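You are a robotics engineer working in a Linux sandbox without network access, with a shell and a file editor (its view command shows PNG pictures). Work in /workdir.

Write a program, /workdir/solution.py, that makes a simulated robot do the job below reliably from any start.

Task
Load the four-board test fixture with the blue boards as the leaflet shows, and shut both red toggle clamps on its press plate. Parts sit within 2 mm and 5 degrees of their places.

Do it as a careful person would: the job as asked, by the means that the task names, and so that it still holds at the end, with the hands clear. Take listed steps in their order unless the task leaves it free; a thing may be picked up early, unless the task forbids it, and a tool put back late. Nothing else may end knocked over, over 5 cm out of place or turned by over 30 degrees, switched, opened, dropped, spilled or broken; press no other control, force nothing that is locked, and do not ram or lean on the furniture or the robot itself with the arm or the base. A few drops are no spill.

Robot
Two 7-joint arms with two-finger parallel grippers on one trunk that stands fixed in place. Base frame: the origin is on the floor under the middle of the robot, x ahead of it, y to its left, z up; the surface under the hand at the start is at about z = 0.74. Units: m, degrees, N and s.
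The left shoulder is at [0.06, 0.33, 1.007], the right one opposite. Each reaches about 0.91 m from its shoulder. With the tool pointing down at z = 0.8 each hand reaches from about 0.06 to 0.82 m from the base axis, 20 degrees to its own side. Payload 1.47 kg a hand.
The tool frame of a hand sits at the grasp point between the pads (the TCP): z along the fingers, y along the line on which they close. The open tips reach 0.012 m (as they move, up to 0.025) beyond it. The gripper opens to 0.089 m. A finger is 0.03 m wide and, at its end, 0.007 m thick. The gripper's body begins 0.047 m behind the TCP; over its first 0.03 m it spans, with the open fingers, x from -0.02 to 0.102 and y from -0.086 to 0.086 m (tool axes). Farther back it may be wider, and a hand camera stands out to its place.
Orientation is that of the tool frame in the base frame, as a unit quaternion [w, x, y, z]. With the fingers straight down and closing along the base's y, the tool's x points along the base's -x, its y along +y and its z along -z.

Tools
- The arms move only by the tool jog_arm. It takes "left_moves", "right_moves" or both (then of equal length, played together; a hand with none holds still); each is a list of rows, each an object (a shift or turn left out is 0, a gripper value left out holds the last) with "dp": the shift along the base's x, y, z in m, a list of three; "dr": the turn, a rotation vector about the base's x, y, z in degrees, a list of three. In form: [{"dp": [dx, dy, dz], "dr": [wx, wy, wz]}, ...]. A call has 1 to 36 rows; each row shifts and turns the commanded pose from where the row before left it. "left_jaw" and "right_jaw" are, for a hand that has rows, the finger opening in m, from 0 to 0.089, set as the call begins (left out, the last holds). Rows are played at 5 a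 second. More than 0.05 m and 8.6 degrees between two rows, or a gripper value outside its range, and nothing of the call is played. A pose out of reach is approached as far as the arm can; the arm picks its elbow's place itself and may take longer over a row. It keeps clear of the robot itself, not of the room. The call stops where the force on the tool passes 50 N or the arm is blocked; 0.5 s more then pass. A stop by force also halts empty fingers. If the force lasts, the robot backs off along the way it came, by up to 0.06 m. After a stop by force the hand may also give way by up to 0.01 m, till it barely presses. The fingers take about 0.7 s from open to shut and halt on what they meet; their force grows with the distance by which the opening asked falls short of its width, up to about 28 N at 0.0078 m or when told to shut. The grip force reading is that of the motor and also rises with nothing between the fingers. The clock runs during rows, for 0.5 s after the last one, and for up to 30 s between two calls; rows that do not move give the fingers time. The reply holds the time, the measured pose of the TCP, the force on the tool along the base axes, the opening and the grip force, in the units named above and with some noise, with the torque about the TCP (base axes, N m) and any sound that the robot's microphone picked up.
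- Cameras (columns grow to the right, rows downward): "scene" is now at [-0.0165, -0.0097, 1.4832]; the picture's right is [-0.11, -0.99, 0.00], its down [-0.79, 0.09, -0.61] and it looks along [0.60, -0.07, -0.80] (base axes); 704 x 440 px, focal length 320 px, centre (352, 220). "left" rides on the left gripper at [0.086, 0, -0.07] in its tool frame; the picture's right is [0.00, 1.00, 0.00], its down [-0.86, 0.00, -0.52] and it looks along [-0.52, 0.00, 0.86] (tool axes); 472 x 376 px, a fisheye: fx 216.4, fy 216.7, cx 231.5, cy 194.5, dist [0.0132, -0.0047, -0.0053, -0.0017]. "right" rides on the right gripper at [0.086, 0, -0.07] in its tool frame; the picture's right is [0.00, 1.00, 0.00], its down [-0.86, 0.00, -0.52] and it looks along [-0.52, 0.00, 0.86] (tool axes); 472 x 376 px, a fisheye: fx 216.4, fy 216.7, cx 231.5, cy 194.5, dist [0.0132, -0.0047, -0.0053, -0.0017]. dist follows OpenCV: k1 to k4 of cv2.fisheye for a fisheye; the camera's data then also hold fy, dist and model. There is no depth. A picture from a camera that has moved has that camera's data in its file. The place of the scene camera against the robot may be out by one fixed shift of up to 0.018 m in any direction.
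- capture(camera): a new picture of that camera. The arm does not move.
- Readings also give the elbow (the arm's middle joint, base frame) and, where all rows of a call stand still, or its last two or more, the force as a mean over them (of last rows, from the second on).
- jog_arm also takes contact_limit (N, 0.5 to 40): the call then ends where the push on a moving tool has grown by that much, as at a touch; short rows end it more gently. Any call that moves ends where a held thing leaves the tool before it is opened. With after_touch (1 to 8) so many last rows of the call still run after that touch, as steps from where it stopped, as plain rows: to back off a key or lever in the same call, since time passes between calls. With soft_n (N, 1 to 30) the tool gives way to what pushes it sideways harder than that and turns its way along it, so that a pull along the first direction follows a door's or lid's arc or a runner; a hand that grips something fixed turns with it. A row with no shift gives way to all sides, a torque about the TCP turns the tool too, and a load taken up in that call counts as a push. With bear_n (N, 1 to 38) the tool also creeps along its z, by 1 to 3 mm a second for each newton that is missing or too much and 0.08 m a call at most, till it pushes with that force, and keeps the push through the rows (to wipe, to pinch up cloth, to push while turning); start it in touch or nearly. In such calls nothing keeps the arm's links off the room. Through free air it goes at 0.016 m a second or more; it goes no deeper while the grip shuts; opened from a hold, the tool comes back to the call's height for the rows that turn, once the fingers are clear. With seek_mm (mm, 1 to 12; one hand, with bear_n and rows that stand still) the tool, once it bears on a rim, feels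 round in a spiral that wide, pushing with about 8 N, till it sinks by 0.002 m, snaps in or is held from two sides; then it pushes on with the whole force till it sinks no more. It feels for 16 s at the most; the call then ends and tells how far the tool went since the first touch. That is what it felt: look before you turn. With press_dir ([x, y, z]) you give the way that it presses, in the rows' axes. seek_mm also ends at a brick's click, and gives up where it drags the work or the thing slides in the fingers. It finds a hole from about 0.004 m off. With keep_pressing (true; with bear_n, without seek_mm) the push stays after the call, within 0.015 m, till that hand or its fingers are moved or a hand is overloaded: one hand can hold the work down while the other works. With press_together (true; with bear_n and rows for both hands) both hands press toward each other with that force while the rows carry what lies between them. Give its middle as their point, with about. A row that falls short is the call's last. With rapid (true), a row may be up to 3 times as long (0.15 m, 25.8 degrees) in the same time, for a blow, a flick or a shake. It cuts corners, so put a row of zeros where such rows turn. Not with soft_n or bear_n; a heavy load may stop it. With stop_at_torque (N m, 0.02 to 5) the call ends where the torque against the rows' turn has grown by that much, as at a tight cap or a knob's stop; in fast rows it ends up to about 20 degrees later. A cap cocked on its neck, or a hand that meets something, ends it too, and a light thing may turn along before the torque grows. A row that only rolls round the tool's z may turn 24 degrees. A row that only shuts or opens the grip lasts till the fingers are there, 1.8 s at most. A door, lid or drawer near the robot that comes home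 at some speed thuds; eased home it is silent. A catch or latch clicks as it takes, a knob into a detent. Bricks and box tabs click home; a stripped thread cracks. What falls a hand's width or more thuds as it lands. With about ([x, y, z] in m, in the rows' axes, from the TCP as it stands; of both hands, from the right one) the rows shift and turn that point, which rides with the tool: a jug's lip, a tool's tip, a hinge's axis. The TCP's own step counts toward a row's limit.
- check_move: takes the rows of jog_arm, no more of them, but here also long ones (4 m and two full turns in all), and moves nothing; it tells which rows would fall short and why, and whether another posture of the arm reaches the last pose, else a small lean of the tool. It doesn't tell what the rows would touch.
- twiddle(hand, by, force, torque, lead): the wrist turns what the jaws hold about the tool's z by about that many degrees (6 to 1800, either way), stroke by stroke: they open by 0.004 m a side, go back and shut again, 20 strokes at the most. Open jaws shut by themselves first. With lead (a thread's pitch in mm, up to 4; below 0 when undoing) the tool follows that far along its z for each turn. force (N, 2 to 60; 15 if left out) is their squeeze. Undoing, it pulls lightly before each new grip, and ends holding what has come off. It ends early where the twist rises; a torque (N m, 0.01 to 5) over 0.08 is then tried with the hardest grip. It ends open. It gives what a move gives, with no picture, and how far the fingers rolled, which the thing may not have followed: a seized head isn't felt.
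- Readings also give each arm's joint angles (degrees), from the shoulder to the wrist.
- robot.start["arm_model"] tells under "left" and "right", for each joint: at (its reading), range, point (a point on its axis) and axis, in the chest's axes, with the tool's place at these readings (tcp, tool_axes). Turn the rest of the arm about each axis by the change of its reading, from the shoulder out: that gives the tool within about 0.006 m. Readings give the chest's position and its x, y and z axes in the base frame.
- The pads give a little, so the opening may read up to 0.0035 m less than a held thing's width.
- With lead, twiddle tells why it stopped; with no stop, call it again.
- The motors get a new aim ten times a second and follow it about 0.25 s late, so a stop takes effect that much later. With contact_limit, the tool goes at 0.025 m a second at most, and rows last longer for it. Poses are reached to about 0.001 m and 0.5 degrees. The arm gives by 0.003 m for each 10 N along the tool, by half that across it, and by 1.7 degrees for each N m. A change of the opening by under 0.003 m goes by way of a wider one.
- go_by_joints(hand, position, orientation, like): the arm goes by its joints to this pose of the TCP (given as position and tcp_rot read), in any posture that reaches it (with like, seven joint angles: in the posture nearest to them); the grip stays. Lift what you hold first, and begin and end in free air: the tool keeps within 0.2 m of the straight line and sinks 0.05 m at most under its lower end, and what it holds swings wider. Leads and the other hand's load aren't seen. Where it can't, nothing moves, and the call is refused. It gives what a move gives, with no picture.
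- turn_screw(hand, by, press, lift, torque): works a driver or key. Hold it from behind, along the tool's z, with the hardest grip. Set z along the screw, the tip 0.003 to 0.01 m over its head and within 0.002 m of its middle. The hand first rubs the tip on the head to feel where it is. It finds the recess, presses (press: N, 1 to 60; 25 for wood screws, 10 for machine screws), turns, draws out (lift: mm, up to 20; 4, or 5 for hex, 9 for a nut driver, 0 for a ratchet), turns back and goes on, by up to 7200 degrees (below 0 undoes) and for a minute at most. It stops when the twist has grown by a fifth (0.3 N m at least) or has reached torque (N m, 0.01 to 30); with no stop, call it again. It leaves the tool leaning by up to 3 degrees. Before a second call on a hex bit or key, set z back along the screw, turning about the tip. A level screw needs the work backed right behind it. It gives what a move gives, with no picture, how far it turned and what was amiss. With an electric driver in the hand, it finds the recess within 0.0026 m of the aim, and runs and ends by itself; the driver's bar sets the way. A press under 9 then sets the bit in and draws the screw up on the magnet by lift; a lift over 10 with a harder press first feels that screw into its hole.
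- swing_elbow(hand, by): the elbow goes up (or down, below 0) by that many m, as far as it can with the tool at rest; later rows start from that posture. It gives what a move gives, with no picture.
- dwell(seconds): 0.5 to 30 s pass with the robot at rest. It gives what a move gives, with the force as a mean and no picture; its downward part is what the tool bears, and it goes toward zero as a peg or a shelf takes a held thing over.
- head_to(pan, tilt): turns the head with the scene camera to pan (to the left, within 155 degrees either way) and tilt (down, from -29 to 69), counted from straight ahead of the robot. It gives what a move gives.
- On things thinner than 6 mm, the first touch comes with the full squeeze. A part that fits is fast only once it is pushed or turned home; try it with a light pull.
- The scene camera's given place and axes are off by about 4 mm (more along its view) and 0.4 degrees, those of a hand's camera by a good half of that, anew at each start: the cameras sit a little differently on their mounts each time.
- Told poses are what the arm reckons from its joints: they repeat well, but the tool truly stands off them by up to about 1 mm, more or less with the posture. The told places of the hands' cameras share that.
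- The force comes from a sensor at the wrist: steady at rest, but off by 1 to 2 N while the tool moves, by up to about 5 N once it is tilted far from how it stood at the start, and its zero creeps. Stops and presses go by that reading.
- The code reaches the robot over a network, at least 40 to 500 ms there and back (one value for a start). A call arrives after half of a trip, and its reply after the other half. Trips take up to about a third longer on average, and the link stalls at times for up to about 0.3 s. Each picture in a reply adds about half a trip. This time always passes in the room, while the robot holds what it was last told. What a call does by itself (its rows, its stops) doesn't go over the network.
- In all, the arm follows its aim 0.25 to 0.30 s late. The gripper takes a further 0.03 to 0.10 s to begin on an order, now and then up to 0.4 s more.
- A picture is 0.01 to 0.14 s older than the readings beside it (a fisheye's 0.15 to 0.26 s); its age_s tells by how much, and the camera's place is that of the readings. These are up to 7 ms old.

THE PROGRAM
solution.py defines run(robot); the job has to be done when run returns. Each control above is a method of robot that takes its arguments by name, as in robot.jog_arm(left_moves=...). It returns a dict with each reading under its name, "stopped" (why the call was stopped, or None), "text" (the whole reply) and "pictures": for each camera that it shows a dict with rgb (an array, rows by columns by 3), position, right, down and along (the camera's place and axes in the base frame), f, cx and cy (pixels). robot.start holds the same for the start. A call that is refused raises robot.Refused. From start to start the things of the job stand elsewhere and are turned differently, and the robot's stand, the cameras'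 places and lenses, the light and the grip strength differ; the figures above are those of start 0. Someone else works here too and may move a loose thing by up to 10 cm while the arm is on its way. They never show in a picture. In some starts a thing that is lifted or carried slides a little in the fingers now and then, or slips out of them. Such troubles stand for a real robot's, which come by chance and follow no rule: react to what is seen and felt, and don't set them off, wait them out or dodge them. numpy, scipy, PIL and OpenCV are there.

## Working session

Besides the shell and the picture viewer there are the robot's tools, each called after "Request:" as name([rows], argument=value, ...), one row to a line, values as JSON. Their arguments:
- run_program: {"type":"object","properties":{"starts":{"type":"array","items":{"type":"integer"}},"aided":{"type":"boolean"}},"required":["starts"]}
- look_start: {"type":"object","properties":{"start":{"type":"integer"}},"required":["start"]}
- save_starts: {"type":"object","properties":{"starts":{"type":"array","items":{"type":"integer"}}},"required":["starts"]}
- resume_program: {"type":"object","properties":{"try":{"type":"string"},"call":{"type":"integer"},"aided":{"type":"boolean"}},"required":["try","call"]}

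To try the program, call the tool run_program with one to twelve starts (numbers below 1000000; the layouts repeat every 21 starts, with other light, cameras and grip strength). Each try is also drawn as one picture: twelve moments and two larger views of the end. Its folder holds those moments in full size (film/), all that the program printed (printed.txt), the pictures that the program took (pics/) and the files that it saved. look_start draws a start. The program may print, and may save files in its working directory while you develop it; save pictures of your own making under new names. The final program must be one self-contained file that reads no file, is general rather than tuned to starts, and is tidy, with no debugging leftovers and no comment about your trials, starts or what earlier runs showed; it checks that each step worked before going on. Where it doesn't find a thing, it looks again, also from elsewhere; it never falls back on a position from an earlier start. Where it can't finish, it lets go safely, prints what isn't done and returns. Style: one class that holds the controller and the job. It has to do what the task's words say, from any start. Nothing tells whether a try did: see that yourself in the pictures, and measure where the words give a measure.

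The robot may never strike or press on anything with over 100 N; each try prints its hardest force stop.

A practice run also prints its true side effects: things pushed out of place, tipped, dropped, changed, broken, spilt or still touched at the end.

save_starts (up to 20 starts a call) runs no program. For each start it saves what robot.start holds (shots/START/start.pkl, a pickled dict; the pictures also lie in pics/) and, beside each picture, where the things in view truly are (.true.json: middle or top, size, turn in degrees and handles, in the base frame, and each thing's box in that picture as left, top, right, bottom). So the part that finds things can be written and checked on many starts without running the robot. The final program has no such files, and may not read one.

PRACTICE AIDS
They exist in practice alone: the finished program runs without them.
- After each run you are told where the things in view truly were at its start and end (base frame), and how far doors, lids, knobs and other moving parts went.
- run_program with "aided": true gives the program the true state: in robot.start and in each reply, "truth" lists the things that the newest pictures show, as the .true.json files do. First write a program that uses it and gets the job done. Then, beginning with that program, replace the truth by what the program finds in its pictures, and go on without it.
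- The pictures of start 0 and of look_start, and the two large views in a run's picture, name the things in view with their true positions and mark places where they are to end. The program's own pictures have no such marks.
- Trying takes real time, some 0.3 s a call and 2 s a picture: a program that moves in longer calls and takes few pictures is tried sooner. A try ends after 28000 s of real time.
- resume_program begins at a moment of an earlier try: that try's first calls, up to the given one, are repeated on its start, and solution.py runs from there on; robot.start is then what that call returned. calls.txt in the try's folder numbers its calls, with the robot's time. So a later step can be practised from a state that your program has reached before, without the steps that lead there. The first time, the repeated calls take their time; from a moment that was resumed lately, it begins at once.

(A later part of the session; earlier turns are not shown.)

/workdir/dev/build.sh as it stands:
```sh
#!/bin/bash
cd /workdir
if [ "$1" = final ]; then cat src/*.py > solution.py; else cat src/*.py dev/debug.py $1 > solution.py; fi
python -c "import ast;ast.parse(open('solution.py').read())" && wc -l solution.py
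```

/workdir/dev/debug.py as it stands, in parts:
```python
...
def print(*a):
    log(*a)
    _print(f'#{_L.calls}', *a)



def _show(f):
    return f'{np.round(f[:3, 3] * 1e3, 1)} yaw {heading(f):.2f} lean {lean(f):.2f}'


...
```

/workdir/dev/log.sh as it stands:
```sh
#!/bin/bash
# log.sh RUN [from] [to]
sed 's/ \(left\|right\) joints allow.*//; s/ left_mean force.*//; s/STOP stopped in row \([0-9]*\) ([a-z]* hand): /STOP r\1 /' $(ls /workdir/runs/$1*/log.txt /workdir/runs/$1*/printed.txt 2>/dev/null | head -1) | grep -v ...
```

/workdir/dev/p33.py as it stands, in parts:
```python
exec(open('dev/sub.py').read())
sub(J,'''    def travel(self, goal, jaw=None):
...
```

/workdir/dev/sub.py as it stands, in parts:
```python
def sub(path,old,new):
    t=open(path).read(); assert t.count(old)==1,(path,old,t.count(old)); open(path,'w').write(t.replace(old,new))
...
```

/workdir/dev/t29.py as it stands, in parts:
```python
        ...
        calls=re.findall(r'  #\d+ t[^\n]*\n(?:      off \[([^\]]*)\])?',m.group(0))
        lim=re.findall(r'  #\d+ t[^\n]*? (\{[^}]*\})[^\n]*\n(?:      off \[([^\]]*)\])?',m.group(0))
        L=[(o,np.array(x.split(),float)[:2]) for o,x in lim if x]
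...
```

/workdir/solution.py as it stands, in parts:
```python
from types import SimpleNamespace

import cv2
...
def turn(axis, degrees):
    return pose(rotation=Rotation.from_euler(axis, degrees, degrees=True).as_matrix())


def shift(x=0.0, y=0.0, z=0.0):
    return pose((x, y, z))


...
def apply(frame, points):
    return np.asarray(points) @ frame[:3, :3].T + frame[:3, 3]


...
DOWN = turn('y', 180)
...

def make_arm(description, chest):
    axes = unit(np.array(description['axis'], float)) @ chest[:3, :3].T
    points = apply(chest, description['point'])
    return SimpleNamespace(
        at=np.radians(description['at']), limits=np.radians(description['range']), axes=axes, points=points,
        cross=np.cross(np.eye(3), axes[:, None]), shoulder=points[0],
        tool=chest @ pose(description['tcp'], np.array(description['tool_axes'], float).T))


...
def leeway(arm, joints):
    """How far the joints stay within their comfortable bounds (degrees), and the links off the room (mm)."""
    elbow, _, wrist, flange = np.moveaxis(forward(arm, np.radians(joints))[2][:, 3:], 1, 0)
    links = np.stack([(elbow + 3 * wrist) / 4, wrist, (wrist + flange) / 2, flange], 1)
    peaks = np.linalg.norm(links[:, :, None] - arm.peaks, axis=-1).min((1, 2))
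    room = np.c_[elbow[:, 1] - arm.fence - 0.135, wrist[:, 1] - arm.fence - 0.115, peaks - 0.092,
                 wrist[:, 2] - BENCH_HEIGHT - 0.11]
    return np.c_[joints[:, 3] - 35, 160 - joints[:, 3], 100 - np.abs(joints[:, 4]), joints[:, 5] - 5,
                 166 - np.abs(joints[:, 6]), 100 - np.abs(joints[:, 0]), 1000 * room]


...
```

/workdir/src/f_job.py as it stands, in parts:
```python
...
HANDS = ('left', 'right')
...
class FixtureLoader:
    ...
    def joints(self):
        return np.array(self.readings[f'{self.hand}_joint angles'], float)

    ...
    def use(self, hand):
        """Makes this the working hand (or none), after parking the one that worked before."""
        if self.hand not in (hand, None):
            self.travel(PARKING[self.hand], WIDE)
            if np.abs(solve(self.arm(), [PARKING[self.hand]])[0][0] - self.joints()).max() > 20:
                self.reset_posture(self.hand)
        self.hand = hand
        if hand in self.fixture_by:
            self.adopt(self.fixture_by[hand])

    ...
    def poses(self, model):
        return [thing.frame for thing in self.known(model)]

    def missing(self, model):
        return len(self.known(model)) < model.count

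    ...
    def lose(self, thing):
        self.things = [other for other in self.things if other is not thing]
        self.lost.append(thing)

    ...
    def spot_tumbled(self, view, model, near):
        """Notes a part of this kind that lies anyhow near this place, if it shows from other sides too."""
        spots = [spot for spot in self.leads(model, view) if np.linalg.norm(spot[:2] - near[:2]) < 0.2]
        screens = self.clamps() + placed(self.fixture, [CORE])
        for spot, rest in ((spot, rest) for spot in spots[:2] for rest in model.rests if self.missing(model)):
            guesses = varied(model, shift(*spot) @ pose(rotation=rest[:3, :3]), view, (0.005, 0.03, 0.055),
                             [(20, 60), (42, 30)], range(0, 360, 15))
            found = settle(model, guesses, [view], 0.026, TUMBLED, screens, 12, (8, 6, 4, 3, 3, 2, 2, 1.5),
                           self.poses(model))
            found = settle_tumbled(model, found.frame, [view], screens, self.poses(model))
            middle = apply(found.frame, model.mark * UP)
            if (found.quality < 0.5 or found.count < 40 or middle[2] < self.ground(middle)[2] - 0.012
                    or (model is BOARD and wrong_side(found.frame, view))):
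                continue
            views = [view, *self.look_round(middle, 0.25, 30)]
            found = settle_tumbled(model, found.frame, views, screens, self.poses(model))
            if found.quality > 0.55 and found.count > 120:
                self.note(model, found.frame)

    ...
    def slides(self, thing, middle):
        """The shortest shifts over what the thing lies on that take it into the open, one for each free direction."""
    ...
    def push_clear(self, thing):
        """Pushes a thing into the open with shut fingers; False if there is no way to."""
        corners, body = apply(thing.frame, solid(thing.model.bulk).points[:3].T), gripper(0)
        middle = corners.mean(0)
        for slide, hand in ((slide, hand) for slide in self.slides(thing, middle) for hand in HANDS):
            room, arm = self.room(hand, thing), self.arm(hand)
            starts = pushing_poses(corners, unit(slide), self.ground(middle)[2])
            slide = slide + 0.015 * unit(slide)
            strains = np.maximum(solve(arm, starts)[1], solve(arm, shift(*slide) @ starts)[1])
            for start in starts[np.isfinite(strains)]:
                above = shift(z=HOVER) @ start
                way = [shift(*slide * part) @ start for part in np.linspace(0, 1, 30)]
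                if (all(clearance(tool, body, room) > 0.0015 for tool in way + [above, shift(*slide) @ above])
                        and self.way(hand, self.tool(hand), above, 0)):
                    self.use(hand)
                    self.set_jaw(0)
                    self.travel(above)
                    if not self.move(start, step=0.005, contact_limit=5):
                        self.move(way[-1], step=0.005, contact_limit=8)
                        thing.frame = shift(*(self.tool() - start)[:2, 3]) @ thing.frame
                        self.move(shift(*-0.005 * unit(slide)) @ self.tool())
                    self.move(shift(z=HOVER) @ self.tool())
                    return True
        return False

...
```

```bash
cd /workdir && cat dev/inj_res.py > dev/inj_push.py && cat >> dev/inj_push.py <<'EOF'


class Pushy(Debug):
    pushed = 0
    def rearrange(self, thing, goals):
        if self.pushed == 0:
            self.pushed += 1
            print('PUSH', _show(thing.frame))
            ok = self.push_clear(thing)
            print('PUSHED', ok, _show(thing.frame))
            self.lose(thing)
            return
        return super().rearrange(thing, goals)

    def note(self, model, frame):
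        super().note(model, frame)
        print('NOTED', _show(frame))
Debug = Pushy
EOF
awk 'length>120{print FILENAME":"FNR":"$0}' src/*.py; dev/build.sh dev/inj_push.py
```

```text
src/d_arm.py:230:    for height, aside in ((height, aside) for height in (0.0025, 0.0055) for aside in (0, -0.006, 0.006, -0.012, 0.012)):
2183 solution.py
```

Request:
resume_program(try="027_start132", call=141)

```text
start 132: the program ran to its end; ended at 1084 s after 521 calls; force stops 0; side effects: none; picture: runs/029_start132/film.png
truly, at the start (base frame, m): guide post middle [0.808, -0.325, 0.78], turned 90.0 degrees; guide post middle [0.808, -0.375, 0.78], turned 90.0 degrees; probe nest middle [0.661, 0.3, 0.752], turned -42.0 degrees; timer board middle [0.456, 0.066, 0.749], turned -20.0 degrees; timer board middle [0.561, -0.108, 0.757], turned -111.0 degrees; timer board middle [0.44, -0.066, 0.749], turned -161.0 degrees; timer board middle [0.506, -0.236, 0.754], turned -173.0 degrees; press plate middle [0.535, -0.384, 0.772], turned 7.0 degrees; second clamp bar middle [0.688, -0.188, 0.871], turned to 88.0 degrees (shut 0.0, open 88.0); second toggle clamp middle [0.688, -0.227, 0.854], turned to 58.0 degrees (shut 0.0, open 58.0); first clamp bar middle [0.688, 0.088, 0.871], turned to 88.0 degrees (shut 0.0, open 88.0); first toggle clamp middle [0.688, 0.128, 0.854], turned to 58.0 degrees (shut 0.0, open 58.0)
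truly, at the end (base frame, m): guide post middle [0.74, -0.156, 0.8], turned 90.0 degrees; guide post middle [0.74, 0.056, 0.8], turned 135.0 degrees; probe nest middle [0.688, -0.05, 0.794], turned -90.0 degrees; timer board middle [0.657, 0.002, 0.802], turned -90.0 degrees; timer board middle [0.72, -0.102, 0.802], turned -90.0 degrees; timer board middle [0.657, -0.102, 0.802], turned -90.0 degrees; timer board middle [0.719, 0.002, 0.802], turned -90.0 degrees; press plate middle [0.689, -0.049, 0.819], turned -90.0 degrees; second toggle clamp middle [0.688, -0.185, 0.877], turned to -0.0 degrees (shut 0.0, open 58.0)
truly, parts that move: second clamp bar turns from 0 (shut) to 88 (open) degrees: 88 at the start, 0 to 88 on the way, 0 at the end; second toggle clamp turns from 0 (shut) to 58 (open) degrees: 58 at the start, -0 to 58 on the way, -0 at the end; first clamp bar turns from 0 (shut) to 88 (open) degrees: 88 at the start, 0 to 88 on the way, 0 at the end; first toggle clamp turns from 0 (shut) to 58 (open) degrees: 58 at the start, -0 to 58 on the way, -0 at the end
#10 NOTED [ 578.8 -174.8  759. ] yaw -97.10 lean 157.68
#12 PUSH [ 578.8 -174.8  759. ] yaw -97.10 lean 157.68
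#21 PUSHED True [580.4 229.7 759. ] yaw -96.63 lean 157.68
#80 NOTED [585.8 220.6 757. ] yaw -95.63 lean 179.71
#187 Trouble: the board slipped out of the fingers.
#225 NOTED [555.9 294.7 739.1] yaw 79.66 lean 0.58
#521 The fixture is loaded and both clamps are shut.
#521 cpu 70.251279298
```

```bash
cd /workdir && W=190 dev/log.sh 029_start132 | grep -v "off \[" | sed -n 25,100p
```

```text
 #12 picture v6 right
 fit probe nest v[6] q0.98 n212 [688. -51.1 781.7] yaw -90.28 lean 0.13 moved [ 0.7 0.1 -0.3] [-0.1 -0.1 0.1]
 fit fixture v[6] q0.89 n124 [687.5 -51. 782.2] yaw -90.36 lean 0.05 moved [ 0.7 -0.4 0.2] [-0. -0. -0.]
 fit board v[6] q0.89 n160 [ 718.6 -102.3 793.6] yaw -90.47 lean 0.11 moved [-0.3 -0. 0.6] [ 0. -0.1 -0.1]
 fit probe nest v[6] q0.98 n212 [688. -51.1 781.7] yaw -90.28 lean 0.13 moved [ 0. 0. -0.] [-0. -0. -0.]
 fit board v[6] q0.97 n189 [657.3 1.4 793. ] yaw -90.21 lean 0.19 moved [ 0.4 0.1 -0. ] [-0.1 0.2 0.1]
 fit probe nest v[6] q0.98 n212 [688. -51.1 781.7] yaw -90.28 lean 0.13 moved [ 0. 0. -0.] [-0. -0. -0.]
 fit board v[6] q0.93 n180 [ 656.6 -102.3 793.3] yaw -90.04 lean 0.64 moved [ 0.1 -0. 0.3] [ 0.6 -0.2 0.3]
 fit probe nest v[6] q0.98 n212 [688. -51.1 781.7] yaw -90.28 lean 0.13 moved [ 0. 0. -0.] [-0. -0. -0.]
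== install board (call 12)
PUSH [ 578.8 -174.8 759. ] yaw -97.10 lean 157.68
 #13 t429.1 jog r r15 {'right_jaw': 0.089} -> [ 338.6 -349.7 1058.8] w88.9 F[0.0, 0.4, 0.1]
 #14 t431.1 jog l r2 {'left_jaw': 0} -> [ 340.3 350.2 1060.7] w0.0 F[-0.2, 0.4, 0.2]
 #15 t436.7 jog l r23 {} -> [ 574.8 -228.4 816.4] w0.0 F[0.0, -0.1, 0.3]
 #16 t439.5 jog l r10 {'contact_limit': 5} -> [ 574.4 -229.7 771.9] w0.0 F[0.3, 0.2, 0.5]
 #17 t447.4 jog l r36 {'contact_limit': 8} -> [573.9 -49.8 771.6] w0.0 F[0.3, 0.1, 0.4]
 #18 t455.3 jog l r36 {'contact_limit': 8} -> [574.7 130.2 771.6] w0.0 F[0.4, 0.5, 0.2]
 #19 t458.1 jog l r10 {'contact_limit': 8} -> [575. 175.4 771.1] w0.0 F[0.3, 0.1, -0.1]
 #20 t459.2 jog l r2 {} -> [572.8 170.6 770.4] w0.0 F[0.1, 0.8, 0.8]
 #21 t460.7 jog l r4 {} -> [570.1 171.1 814.9] w0.0 F[0.2, -0.1, 0.1]
PUSHED True [580.4 229.7 759. ] yaw -96.63 lean 157.68
== search board (call 21)
 #22 t463.9 jog l r11 {'left_jaw': 0.089} -> [531.7 240.5 929.6] w88.9 F[0.1, 0.6, 0.0]
 #23 picture v7 left
 fit board v[7] q0.45 n87 [586.4 221.3 752.2] yaw 84.70 lean 5.40 moved [-2.2 2.3 12.2] [-3.2 -4.4 4.6]
 fit board v[7] q0.45 n88 [586.3 221.1 753. ] yaw 84.70 lean 5.54 moved [-0.8 1.9 8. ] [-3.6 -4.2 -5.4]
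 fit board v[7] q0.45 n88 [586.3 221.1 753. ] yaw 84.53 lean 5.20 moved [-2.9 1.6 18.4] [-0.4 0.9 -0.1]
 fit board v[7] q0.46 n90 [586.4 221.2 752.2] yaw 84.61 lean 7.98 moved [-1.4 0.6 7.4] [-2.4 -1.5 -0.1]
 fit board v[7] q1.00 n88 [586.3 221.1 753.5] yaw -95.16 lean 173.06 moved [ 0.8 1.8 -8.5] [ 4.4 -5.4 5.4]
 fit board v[7] q1.00 n88 [586.1 220.9 755.3] yaw -95.49 lean 176.06 moved [ 2.5 1.4 -20.2] [-1. 3.1 0.1]
 fit board v[7] q1.00 n88 [586.1 220.9 755.7] yaw -95.57 lean 177.11 moved [ 1.6 0.8 -8.6] [-0.8 0.7 0. ]
 #24 t488.2 jog l r4 {'left_jaw': 0.089} -> [530.4 203.7 908.7] w88.9 F[-0.4, 0.5, 0.4]
 #25 picture v8 left
 #26 t492.4 jog l r15 {'left_jaw': 0.089} -> [567.3 262.4 910.1] w88.9 F[-0.1, 0.1, 0.2]
 #27 t494.0 swi l r0 {'hand': 'left', 'by': 0.15} -> [566.9 262.3 909.7] w88.9 F[0.4, 0.5, 0.6] left hand out of reach, approached as far as the arm can=row 1
 #28 t495.1 jog l r1 {'left_jaw': 0.089} -> [568.7 266.5 911. ] w88.9 F[0.3, 0.1, 0.3]
 #29 t496.1 swi l r0 {'hand': 'left', 'by': 0.15} -> [568.6 266.1 910.5] w88.9 F[0.2, -0.1, 0.1] left hand out of reach, approached as far as the arm can=row 1
 #30 t497.0 jog l r1 {'left_jaw': 0.089} -> [571. 270.1 909.6] w88.9 F[0.2, 0.3, 0.0]
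 #31 t498.1 swi l r0 {'hand': 'left', 'by': 0.15} -> [570.8 270. 909.4] w88.9 F[0.1, 0.5, 0.0] left hand out of reach, approached as far as the arm can=row 1
 #32 t499.0 jog l r1 {'left_jaw': 0.089} -> [573.6 273.5 910.8] w88.9 F[0.3, 0.2, 0.4]
 #33 t500.1 swi l r0 {'hand': 'left', 'by': 0.15} -> [573.5 273.6 910.5] w88.9 F[0.4, 0.5, 0.3] left hand out of reach, approached as far as the arm can=row 1
 #34 t501.0 jog l r1 {'left_jaw': 0.089} -> [573.6 274.8 909.8] w88.9 F[0.3, 0.2, 0.3]
 #35 t502.0 swi l r0 {'hand': 'left', 'by': 0.15} -> [573.6 274.7 909.9] w88.9 F[0.2, 0.2, 0.3] left hand out of reach, approached as far as the arm can=row 1
 #36 t503.0 jog l r1 {'left_jaw': 0.089} -> [573.3 273.7 909.6] w88.9 F[0.2, 0.3, 0.3]
 #37 t504.0 swi l r0 {'hand': 'left', 'by': 0.15} -> [573.3 273.7 909.7] w88.9 F[0.3, 0.3, 0.2] left hand out of reach, approached as far as the arm can=row 1
 #38 picture v9 left
 #39 t505.6 swi l r0 {'hand': 'left', 'by': 0.15} -> [573.3 273.7 909.7] w88.9 F[0.3, 0.3, 0.2] left hand out of reach, approached as far as the arm can=row 1
 #40 t506.5 jog l r1 {'left_jaw': 0.089} -> [572. 273.8 909.9] w88.9 F[0.3, 0.3, 0.2]
 #41 t507.6 swi l r0 {'hand': 'left', 'by': 0.15} -> [572.3 273.6 909.9] w88.9 F[0.3, 0.5, 0.0] left hand out of reach, approached as far as the arm can=row 1
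 #42 t508.5 jog l r1 {'left_jaw': 0.089} -> [570.4 272. 910. ] w88.9 F[0.3, 0.4, -0.2]
 #43 t509.6 swi l r0 {'hand': 'left', 'by': 0.15} -> [570.6 272. 910.1] w88.9 F[0.5, 0.3, -0.1] left hand out of reach, approached as far as the arm can=row 1
 #44 t510.5 jog l r1 {'left_jaw': 0.089} -> [569.3 271.1 910. ] w88.9 F[0.2, 0.4, -0.1]
 #45 t511.6 swi l r0 {'hand': 'left', 'by': 0.15} -> [569.4 271.1 910. ] w88.9 F[0.3, 0.5, 0.0] left hand out of reach, approached as far as the arm can=row 1
 #46 t512.5 jog l r1 {'left_jaw': 0.089} -> [569.1 271.2 909.9] w88.9 F[0.1, 0.2, 0.2]
 #47 t513.5 swi l r0 {'hand': 'left', 'by': 0.15} -> [569. 271.2 909.9] w88.9 F[0.2, 0.1, -0.1] left hand out of reach, approached as far as the arm can=row 1
 #48 t514.5 jog l r1 {'left_jaw': 0.089} -> [567.7 269.8 910.2] w88.9 F[0.3, 0.1, 0.0]
 #49 t515.5 swi l r0 {'hand': 'left', 'by': 0.15} -> [567.5 269.9 910. ] w88.9 F[0.3, 0.1, 0.2] left hand out of reach, approached as far as the arm can=row 1
 #50 t516.5 jog l r1 {'left_jaw': 0.089} -> [566.2 269.9 910. ] w88.9 F[0.1, 0.3, 0.3]
 #51 t517.5 swi l r0 {'hand': 'left', 'by': 0.15} -> [566.4 269.8 910.1] w88.9 F[0.1, 0.5, 0.1] left hand out of reach, approached as far as the arm can=row 1
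 #52 t518.5 jog l r1 {'left_jaw': 0.089} -> [565.7 268.8 910.4] w88.9 F[0.1, 0.1, 0.0]
 #53 t519.5 swi l r0 {'hand': 'left', 'by': 0.15} -> [565.6 268.7 910.2] w88.9 F[0.1, 0.3, 0.2] left hand out of reach, approached as far as the arm can=row 1
 #54 t520.5 jog l r1 {'left_jaw': 0.089} -> [563.8 268.4 910. ] w88.9 F[0.0, 0.6, 0.1]
 #55 t521.5 swi l r0 {'hand': 'left', 'by': 0.15} -> [564. 268.4 910.1] w88.9 F[0.2, 0.6, 0.1] left hand out of reach, approached as far as the arm can=row 1
 #56 t522.4 jog l r1 {'left_jaw': 0.089} -> [562.6 267.6 910.3] w88.9 F[0.2, 0.6, 0.0]
 #57 t523.5 swi l r0 {'hand': 'left', 'by': 0.15} -> [562.9 267.3 910.3] w88.9 F[0.3, 0.3, -0.1] left hand out of reach, approached as far as the arm can=row 1
 #58 t524.4 jog l r1 {'left_jaw': 0.089} -> [561.7 266.4 910.1] w88.9 F[0.6, 0.3, 0.2]
 #59 t525.5 swi l r0 {'hand': 'left', 'by': 0.15} -> [561.4 266.9 910. ] w88.9 F[0.2, 0.4, 0.1] left hand out of reach, approached as far as the arm can=row 1
 #60 t526.4 jog l r1 {'left_jaw': 0.089} -> [561. 265.7 910.3] w88.9 F[0.4, 0.2, 0.0]
 #61 t527.5 swi l r0 {'hand': 'left', 'by': 0.15} -> [560.6 266. 910.4] w88.9 F[0.4, 0.3, 0.1] left hand out of reach, approached as far as the arm can=row 1
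 #62 t528.4 jog l r1 {'left_jaw': 0.089} -> [560. 265.3 910. ] w88.9 F[0.4, 0.2, 0.1]
 #63 t529.4 swi l r0 {'hand': 'left', 'by': 0.15} -> [560.3 265.4 910.2] w88.9 F[0.4, 0.3, -0.2] left hand out of reach, approached as far as the arm can=row 1
 #64 t530.4 jog l r1 {'left_jaw': 0.089} -> [557.6 264.7 910.3] w88.9 F[0.3, 0.4, 0.2]
 #65 t531.4 swi l r0 {'hand': 'left', 'by': 0.15} -> [557.6 264.6 910.4] w88.9 F[0.6, 0.7, -0.2] left hand out of reach, approached as far as the arm can=row 1
 #66 t532.3 jog l r1 {'left_jaw': 0.089} -> [557.8 263.5 910.5] w88.9 F[0.5, 0.4, -0.1]
 #67 t533.4 swi l r0 {'hand': 'left', 'by': 0.15} -> [557.8 263.4 910.4] w88.9 F[0.5, 0.5, -0.2] left hand out of reach, approached as far as the arm can=row 1
 #68 t534.3 jog l r1 {'left_jaw': 0.089} -> [555.1 263.1 911.6] w88.9 F[0.1, 0.7, 0.3]
```

```bash
cd /workdir && cat dev/log.sh; grep -E "^  #" runs/029_start132/log.txt | sed -E 's/\{[^}]*\}//; s/F\[[^]]*\]//; s/hand out of reach.*/OOR/; s/  */ /g' | awk 'NR>=13 && (NR<34 || NR%9==0)' | cut -c1-130; grep -n -E "^==|Trouble" runs/029_start132/log.txt | cut -c1-80 | tr '\n' ';'; for s in 136 141; do grep -c swing runs/027_start$s/calls.txt; done; grep -c swing runs/027_*/calls.txt
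```

```text
#!/bin/bash
# log.sh RUN [from] [to]
sed 's/ \(left\|right\) joints allow.*//; s/ left_mean force.*//; s/STOP stopped in row \([0-9]*\) ([a-z]* hand): /STOP r\1 /' $(ls /workdir/runs/$1*/log.txt /workdir/runs/$1*/printed.txt 2>/dev/null | head -1) | grep -v '^      off' | grep -v '    plan' | awk -v a=${2:-0} -v b=${3:-9999} '/^  #[0-9]+/{n=substr($1,2)+0} n>=a&&n<=b' | sed 's/ j\[[-0-9 ]*\]//; s/  */ /g' | cut -c1-${W:-150}
 #13 t429.1 jog r r15 -> [ 338.6 -349.7 1058.8] w88.9 j[-13 -40 6 136 4 84 -8]
 #14 t431.1 jog l r2 -> [ 340.3 350.2 1060.7] w0.0 j[ -4 -39 0 136 0 84 -4]
 #15 t436.7 jog l r23 -> [ 574.8 -228.4 816.4] w0.0 j[ 35 54 17 73 -16 31 -38]
 #16 t439.5 jog l r10 -> [ 574.4 -229.7 771.9] w0.0 j[ 36 58 16 72 -17 27 -38]
 #17 t447.4 jog l r36 -> [573.9 -49.8 771.6] w0.0 j[ 12 40 23 109 -18 11 -49]
 #18 t455.3 jog l r36 -> [574.7 130.2 771.6] w0.0 j[-23 34 38 127 -17 8 -69]
 #19 t458.1 jog l r10 -> [575. 175.4 771.1] w0.0 j[-32 34 42 129 -17 9 -74]
 #20 t459.2 jog l r2 -> [572.8 170.6 770.4] w0.0 j[-31 34 42 130 -17 8 -74]
 #21 t460.7 jog l r4 -> [570.1 171.1 814.9] w0.0 j[-39 28 52 131 -13 14 -75]
 #22 t463.9 jog l r11 -> [531.7 240.5 929.6] w88.9 j[-62 -15 71 133 23 38 -77]
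 #23 picture v7 left
 #24 t488.2 jog l r4 -> [530.4 203.7 908.7] w88.9 j[-70 -24 87 133 20 34 -61]
 #25 picture v8 left
 #26 t492.4 jog l r15 -> [567.3 262.4 910.1] w88.9 j[-109 -26 103 117 48 61 -8]
 #27 t494.0 swi l r0 -> [566.9 262.3 909.7] w88.9 j[-138 -10 139 119 28 50 5] left OOR
 #28 t495.1 jog l r1 -> [568.7 266.5 911. ] w88.9 j[-142 -11 141 118 30 53 8]
 #29 t496.1 swi l r0 -> [568.6 266.1 910.5] w88.9 j[-142 -11 141 118 30 52 8] left OOR
 #30 t497.0 jog l r1 -> [571. 270.1 909.6] w88.9 j[-142 -13 140 116 33 56 12]
 #31 t498.1 swi l r0 -> [570.8 270. 909.4] w88.9 j[-142 -13 140 116 33 56 12] left OOR
 #32 t499.0 jog l r1 -> [573.6 273.5 910.8] w88.9 j[-143 -14 139 114 35 58 16]
 #33 t500.1 swi l r0 -> [573.5 273.6 910.5] w88.9 j[-143 -14 139 115 35 58 16] left OOR
 #36 t503.0 jog l r1 -> [573.3 273.7 909.6] w88.9 j[-143 -14 139 115 35 58 16]
 #45 t511.6 swi l r0 -> [569.4 271.1 910. ] w88.9 j[-140 -12 138 118 34 54 37] left OOR
 #54 t520.5 jog l r1 -> [563.8 268.4 910. ] w88.9 j[-132 -9 131 122 34 49 73]
 #63 t529.4 swi l r0 -> [560.3 265.4 910.2] w88.9 j[-128 -6 130 125 31 44 103] left OOR
 #72 t538.3 jog l r1 -> [554.1 260.9 911.4] w88.9 j[-120 -2 124 130 26 37 141]
 #81 t552.2 swi l r0 -> [551.9 260.8 910.9] w88.9 j[-119 -1 123 131 24 35 149] left OOR
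 #90 t561.4 jog l r1 -> [556. 259.1 901.6] w60.0 j[-122 -7 123 127 40 43 103]
 #99 t570.5 swi l r0 -> [561. 258.3 895. ] w60.0 j[-130 -11 128 124 47 49 70] left OOR
 #108 t579.5 jog l r1 -> [565.6 256.9 885.2] w60.0 j[-139 -16 134 120 54 57 32]
 #117 t589.1 swi l r0 -> [569.5 255. 878.3] w60.0 j[-164 -16 158 118 51 58 6] left OOR
 #126 t598.4 jog l r1 -> [573.6 254.4 868.5] w60.0 j[-170 -21 161 114 55 65 -30]
 #135 t607.6 swi l r0 -> [577.3 252.6 861.6] w60.0 j[-173 -24 163 111 58 69 -59] left OOR
 #144 t616.8 jog l r1 -> [581.5 251.1 852.7] w60.0 j[-173 -30 160 106 62 78 -94]
 #153 t625.9 swi l r0 -> [585.4 249.6 844.9] w59.7 j[-173 -35 158 102 65 84 -123] left OOR
 #162 t635.0 jog l r1 -> [588.4 250.2 812.3] w60.0 j[-168 -45 149 98 73 92 -147]
 #171 t647.7 jog l r10 -> [588.2 250. 812. ] w44.1 j[-159 -51 136 97 80 101 -149]
 #180 t657.6 swi l r0 -> [587.7 250. 870.5] w44.1 j[-171 -37 153 99 68 93 -142] left OOR
 #189 t667.3 jog l r1 -> [548. 232.5 888.4] w88.5 j[-169 -17 164 114 46 67 -125]
 #198 t676.5 swi l r0 -> [557.8 225.9 897.7] w88.5 j[-151 -19 148 109 42 70 -132] left OOR
 #207 t685.9 jog l r1 -> [573.9 213.3 911.9] w88.5 j[-152 -22 154 99 25 72 -141]
 #216 t695.5 swi l r0 -> [585.9 203.9 923.5] w88.5 j[-152 -27 159 88 14 80 -150] left OOR
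 #225 picture v12 left
 #234 t714.6 swi l r0 -> [613.3 134.1 921.6] w88.5 j[-148 -31 162 82 12 74 -129] left OOR
 #243 t724.4 jog l r1 -> [639.5 51.4 911.7] w88.5 j[-138 -34 157 83 17 60 -98]
 #252 t735.6 swi l r0 -> [660.5 -13.8 903.6] w88.5 j[-139 -37 165 81 12 48 -68] left OOR
 #261 t744.6 jog l r1 -> [657.9 -17.1 903.1] w88.5 j[-142 -36 169 82 9 47 -51]
 #270 t754.3 swi l r0 -> [651.6 -23.6 902.4] w88.5 j[-135 -37 162 82 14 48 -23] left OOR
 #279 t764.0 jog l r1 -> [642.8 -30.8 902. ] w88.5 j[-128 -38 153 83 21 49 12]
 #288 t773.4 swi l r0 -> [641. -33.1 901.6] w88.5 j[-144 -35 175 84 4 46 29] left OOR
 #297 t784.2 jog l r1 -> [599.3 131.2 869.3] w35.7 j[-148 -23 166 105 10 49 7]
 #306 t794.0 swi l r0 -> [565.4 262.3 843.4] w35.7 j[-160 -20 166 112 7 53 -7] left OOR
 #315 t802.8 jog l r1 -> [556.7 294.8 820. ] w35.7 j[-148 -24 150 114 14 52 -16]
 #324 t816.3 jog l r1 -> [557.5 294.9 852.1] w23.9 j[-169 -19 172 111 3 58 -9]
 #333 t826.4 swi l r0 -> [561.4 268.7 867.7] w23.9 j[-153 -19 158 109 6 60 -23] left OOR
 #342 t836.2 jog l r1 -> [570.6 202.2 867.2] w23.9 j[-157 -21 172 106 -3 58 -48]
 #351 t845.7 swi l r0 -> [577. 149.1 867.7] w23.9 j[-141 -23 160 104 1 55 -75] left OOR
 #360 t855.2 jog l r1 -> [587. 82.6 866.6] w23.9 j[-146 -26 172 100 -4 52 -104]
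 #369 t864.5 swi l r0 -> [594.3 29.1 867.5] w23.9 j[-133 -31 161 95 6 51 -138] left OOR
 #378 t874.9 jog l r1 -> [637. 1.9 866.3] w23.9 j[-140 -40 167 80 6 55 -153]
 #387 t884.5 swi l r0 -> [717.9 2.1 866.4] w23.9 j[-148 -61 170 42 6 71 -155] left OOR
 #396 picture v16 left
 #405 t904.2 swi l r0 -> [729. 13.5 873.6] w36.1 j[-145 -64 156 38 18 74 -159] left OOR
 #414 t914.3 jog l r1 -> [718. 24.4 940.4] w88.5 j[-146 -54 160 45 14 74 -154]
 #423 t924.1 swi l r0 -> [676.1 -23.6 940.4] w88.5 j[-142 -40 167 71 10 56 -126] left OOR
 #432 picture v20 left
 #441 t944.5 swi l r0 -> [611. 48.3 937.6] w88.5 j[-147 -22 172 98 5 49 -99] left OOR
 #450 t953.7 jog l r1 -> [531.2 136.5 973. ] w88.5 j[-131 -2 152 117 3 54 -66]
 #459 t962.8 swi l r0 -> [ 467.7 208. 1002.4] w88.5 j[-132 16 150 127 -7 62 -35] left OOR
 #468 t972.1 jog l r1 -> [ 387.5 297.1 1037.5] w88.5 j[-155 33 164 135 -8 75 -8]
 #477 t981.6 swi l r0 -> [ 340.1 350.2 1060.7] w88.5 j[-173 40 172 135 -5 84 1] left OOR
 #486 t1007.5 jog r r36 -> [577.7 -51.4 889. ] w14.1 j[ 16 26 12 97 -1 56 117]
 #495 t1022.5 jog r r2 -> [689.1 -50.8 854.4] w14.1 j[ 17 50 9 62 -2 66 114]
 #504 t1042.0 jog r r21 -> [ 687.8 -197. 910.1] w14.4 j[ 11 37 2 74 -3 69 104]
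 #513 t1065.4 jog l r2 -> [687.7 157. 869.7] w14.4 j[ -2 48 -2 81 72 80 -128]
2:== search board (call 1);27:== inspect (call 10);39:== install board (call 12);59:== search board (call 21);157:== install board (call 80);159:== shift_to board (call 80);161:== pick board (call 80);300:== lay  (call 171);324:Trouble: the board slipped out of the fingers.;325:== search board (call 187);384:== inspect (call 225);486:== install board (call 287);488:== pick board (call 287);540:== place board (call 320);667:== release (call 401);675:== inspect (call 404);727:== install press plate (call 432);729:== pick press plate (call 432);811:== place press plate (call 485);838:== release (call 497);846:== shut 1 (call 500);863:== shut -1 (call 509);9
82
runs/027_start131/calls.txt:0
runs/027_start132/calls.txt:9
runs/027_start133/calls.txt:0
runs/027_start134/calls.txt:1
runs/027_start135/calls.txt:0
runs/027_start136/calls.txt:9
runs/027_start137/calls.txt:2
runs/027_start138/calls.txt:0
runs/027_start139/calls.txt:0
runs/027_start140/calls.txt:2
runs/027_start141/calls.txt:82
runs/027_start142/calls.txt:14
```

```bash
cd /workdir && python - <<'EOF'
exec(open('dev/sub.py').read())
sub(J,'''        """Makes this the working hand (or none), after parking the one that worked before."""
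        if self.hand not in (hand, None):
''','''        """Makes this the working hand (or none). Another one is parked first, as is one whose shoulder is wound up."""
        if self.hand and (self.hand != hand or abs(self.joints()[0]) > MOST_SHOULDER_TURN + 10):
''')
sub(D,"100 - np.abs(joints[:, 0]), 1000 * room]","MOST_SHOULDER_TURN - np.abs(joints[:, 0]), 1000 * room]")
sub(D,'''def make_arm(description, chest):''','''MOST_SHOULDER_TURN = 100


def make_arm(description, chest):''')
sub(D,'''    for height, aside in ((height, aside) for height in (0.0025, 0.0055) for aside in (0, -0.006, 0.006, -0.012, 0.012)):
        for spin in (leaning @ turn('z', roll) @ DOWN for roll in (90, 270, 0, 180) for leaning in leans):
            x, y, z = apply(spin, tips).T
            poses.append(along @ shift(local[:, 0].min() - 0.012 - x.max(), local[:, 1].mean() + aside - y.mean(),
                                       level + height - z.min()) @ spin)
''','''    for height, aside, roll, leaning in product((0.0025, 0.0055), (0, -0.006, 0.006, -0.012, 0.012),
                                                (90, 270, 0, 180), leans):
        spin = leaning @ turn('z', roll) @ DOWN
        x, y, z = apply(spin, tips).T
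        poses.append(along @ shift(local[:, 0].min() - 0.012 - x.max(), local[:, 1].mean() + aside - y.mean(),
                                   level + height - z.min()) @ spin)
''')
sub(A,"from types import SimpleNamespace\n","from itertools import product\nfrom types import SimpleNamespace\n")
sub(J,"for slide, hand in ((slide, hand) for slide in self.slides(thing, middle) for hand in HANDS):","for slide, hand in product(self.slides(thing, middle), HANDS):")
sub(J,"for spot, rest in ((spot, rest) for spot in spots[:2] for rest in model.rests if self.missing(model)):\n","for spot, rest in product(spots[:2], model.rests):\n            if not self.missing(model):\n                break\n")
EOF
awk 'length>120{print FILENAME":"FNR":"$0}' src/*.py; grep -n "self.use(" src/f_job.py; python dev/tpush.py b | grep -c True; dev/build.sh final; python -m pyflakes solution.py; cp -r src src_v7
```

```text
267:                self.use(hand)
399:            self.use(None)
451:        self.use('right')
456:        self.use(None)
641:        self.use(plan.hand)
893:                    self.use(hand)
991:        self.use(hand)
1017:        self.use(None)
1075:            self.use(None)
1097:            self.use(None)
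21
2047 solution.py
python3.13: No module named pyflakes
```

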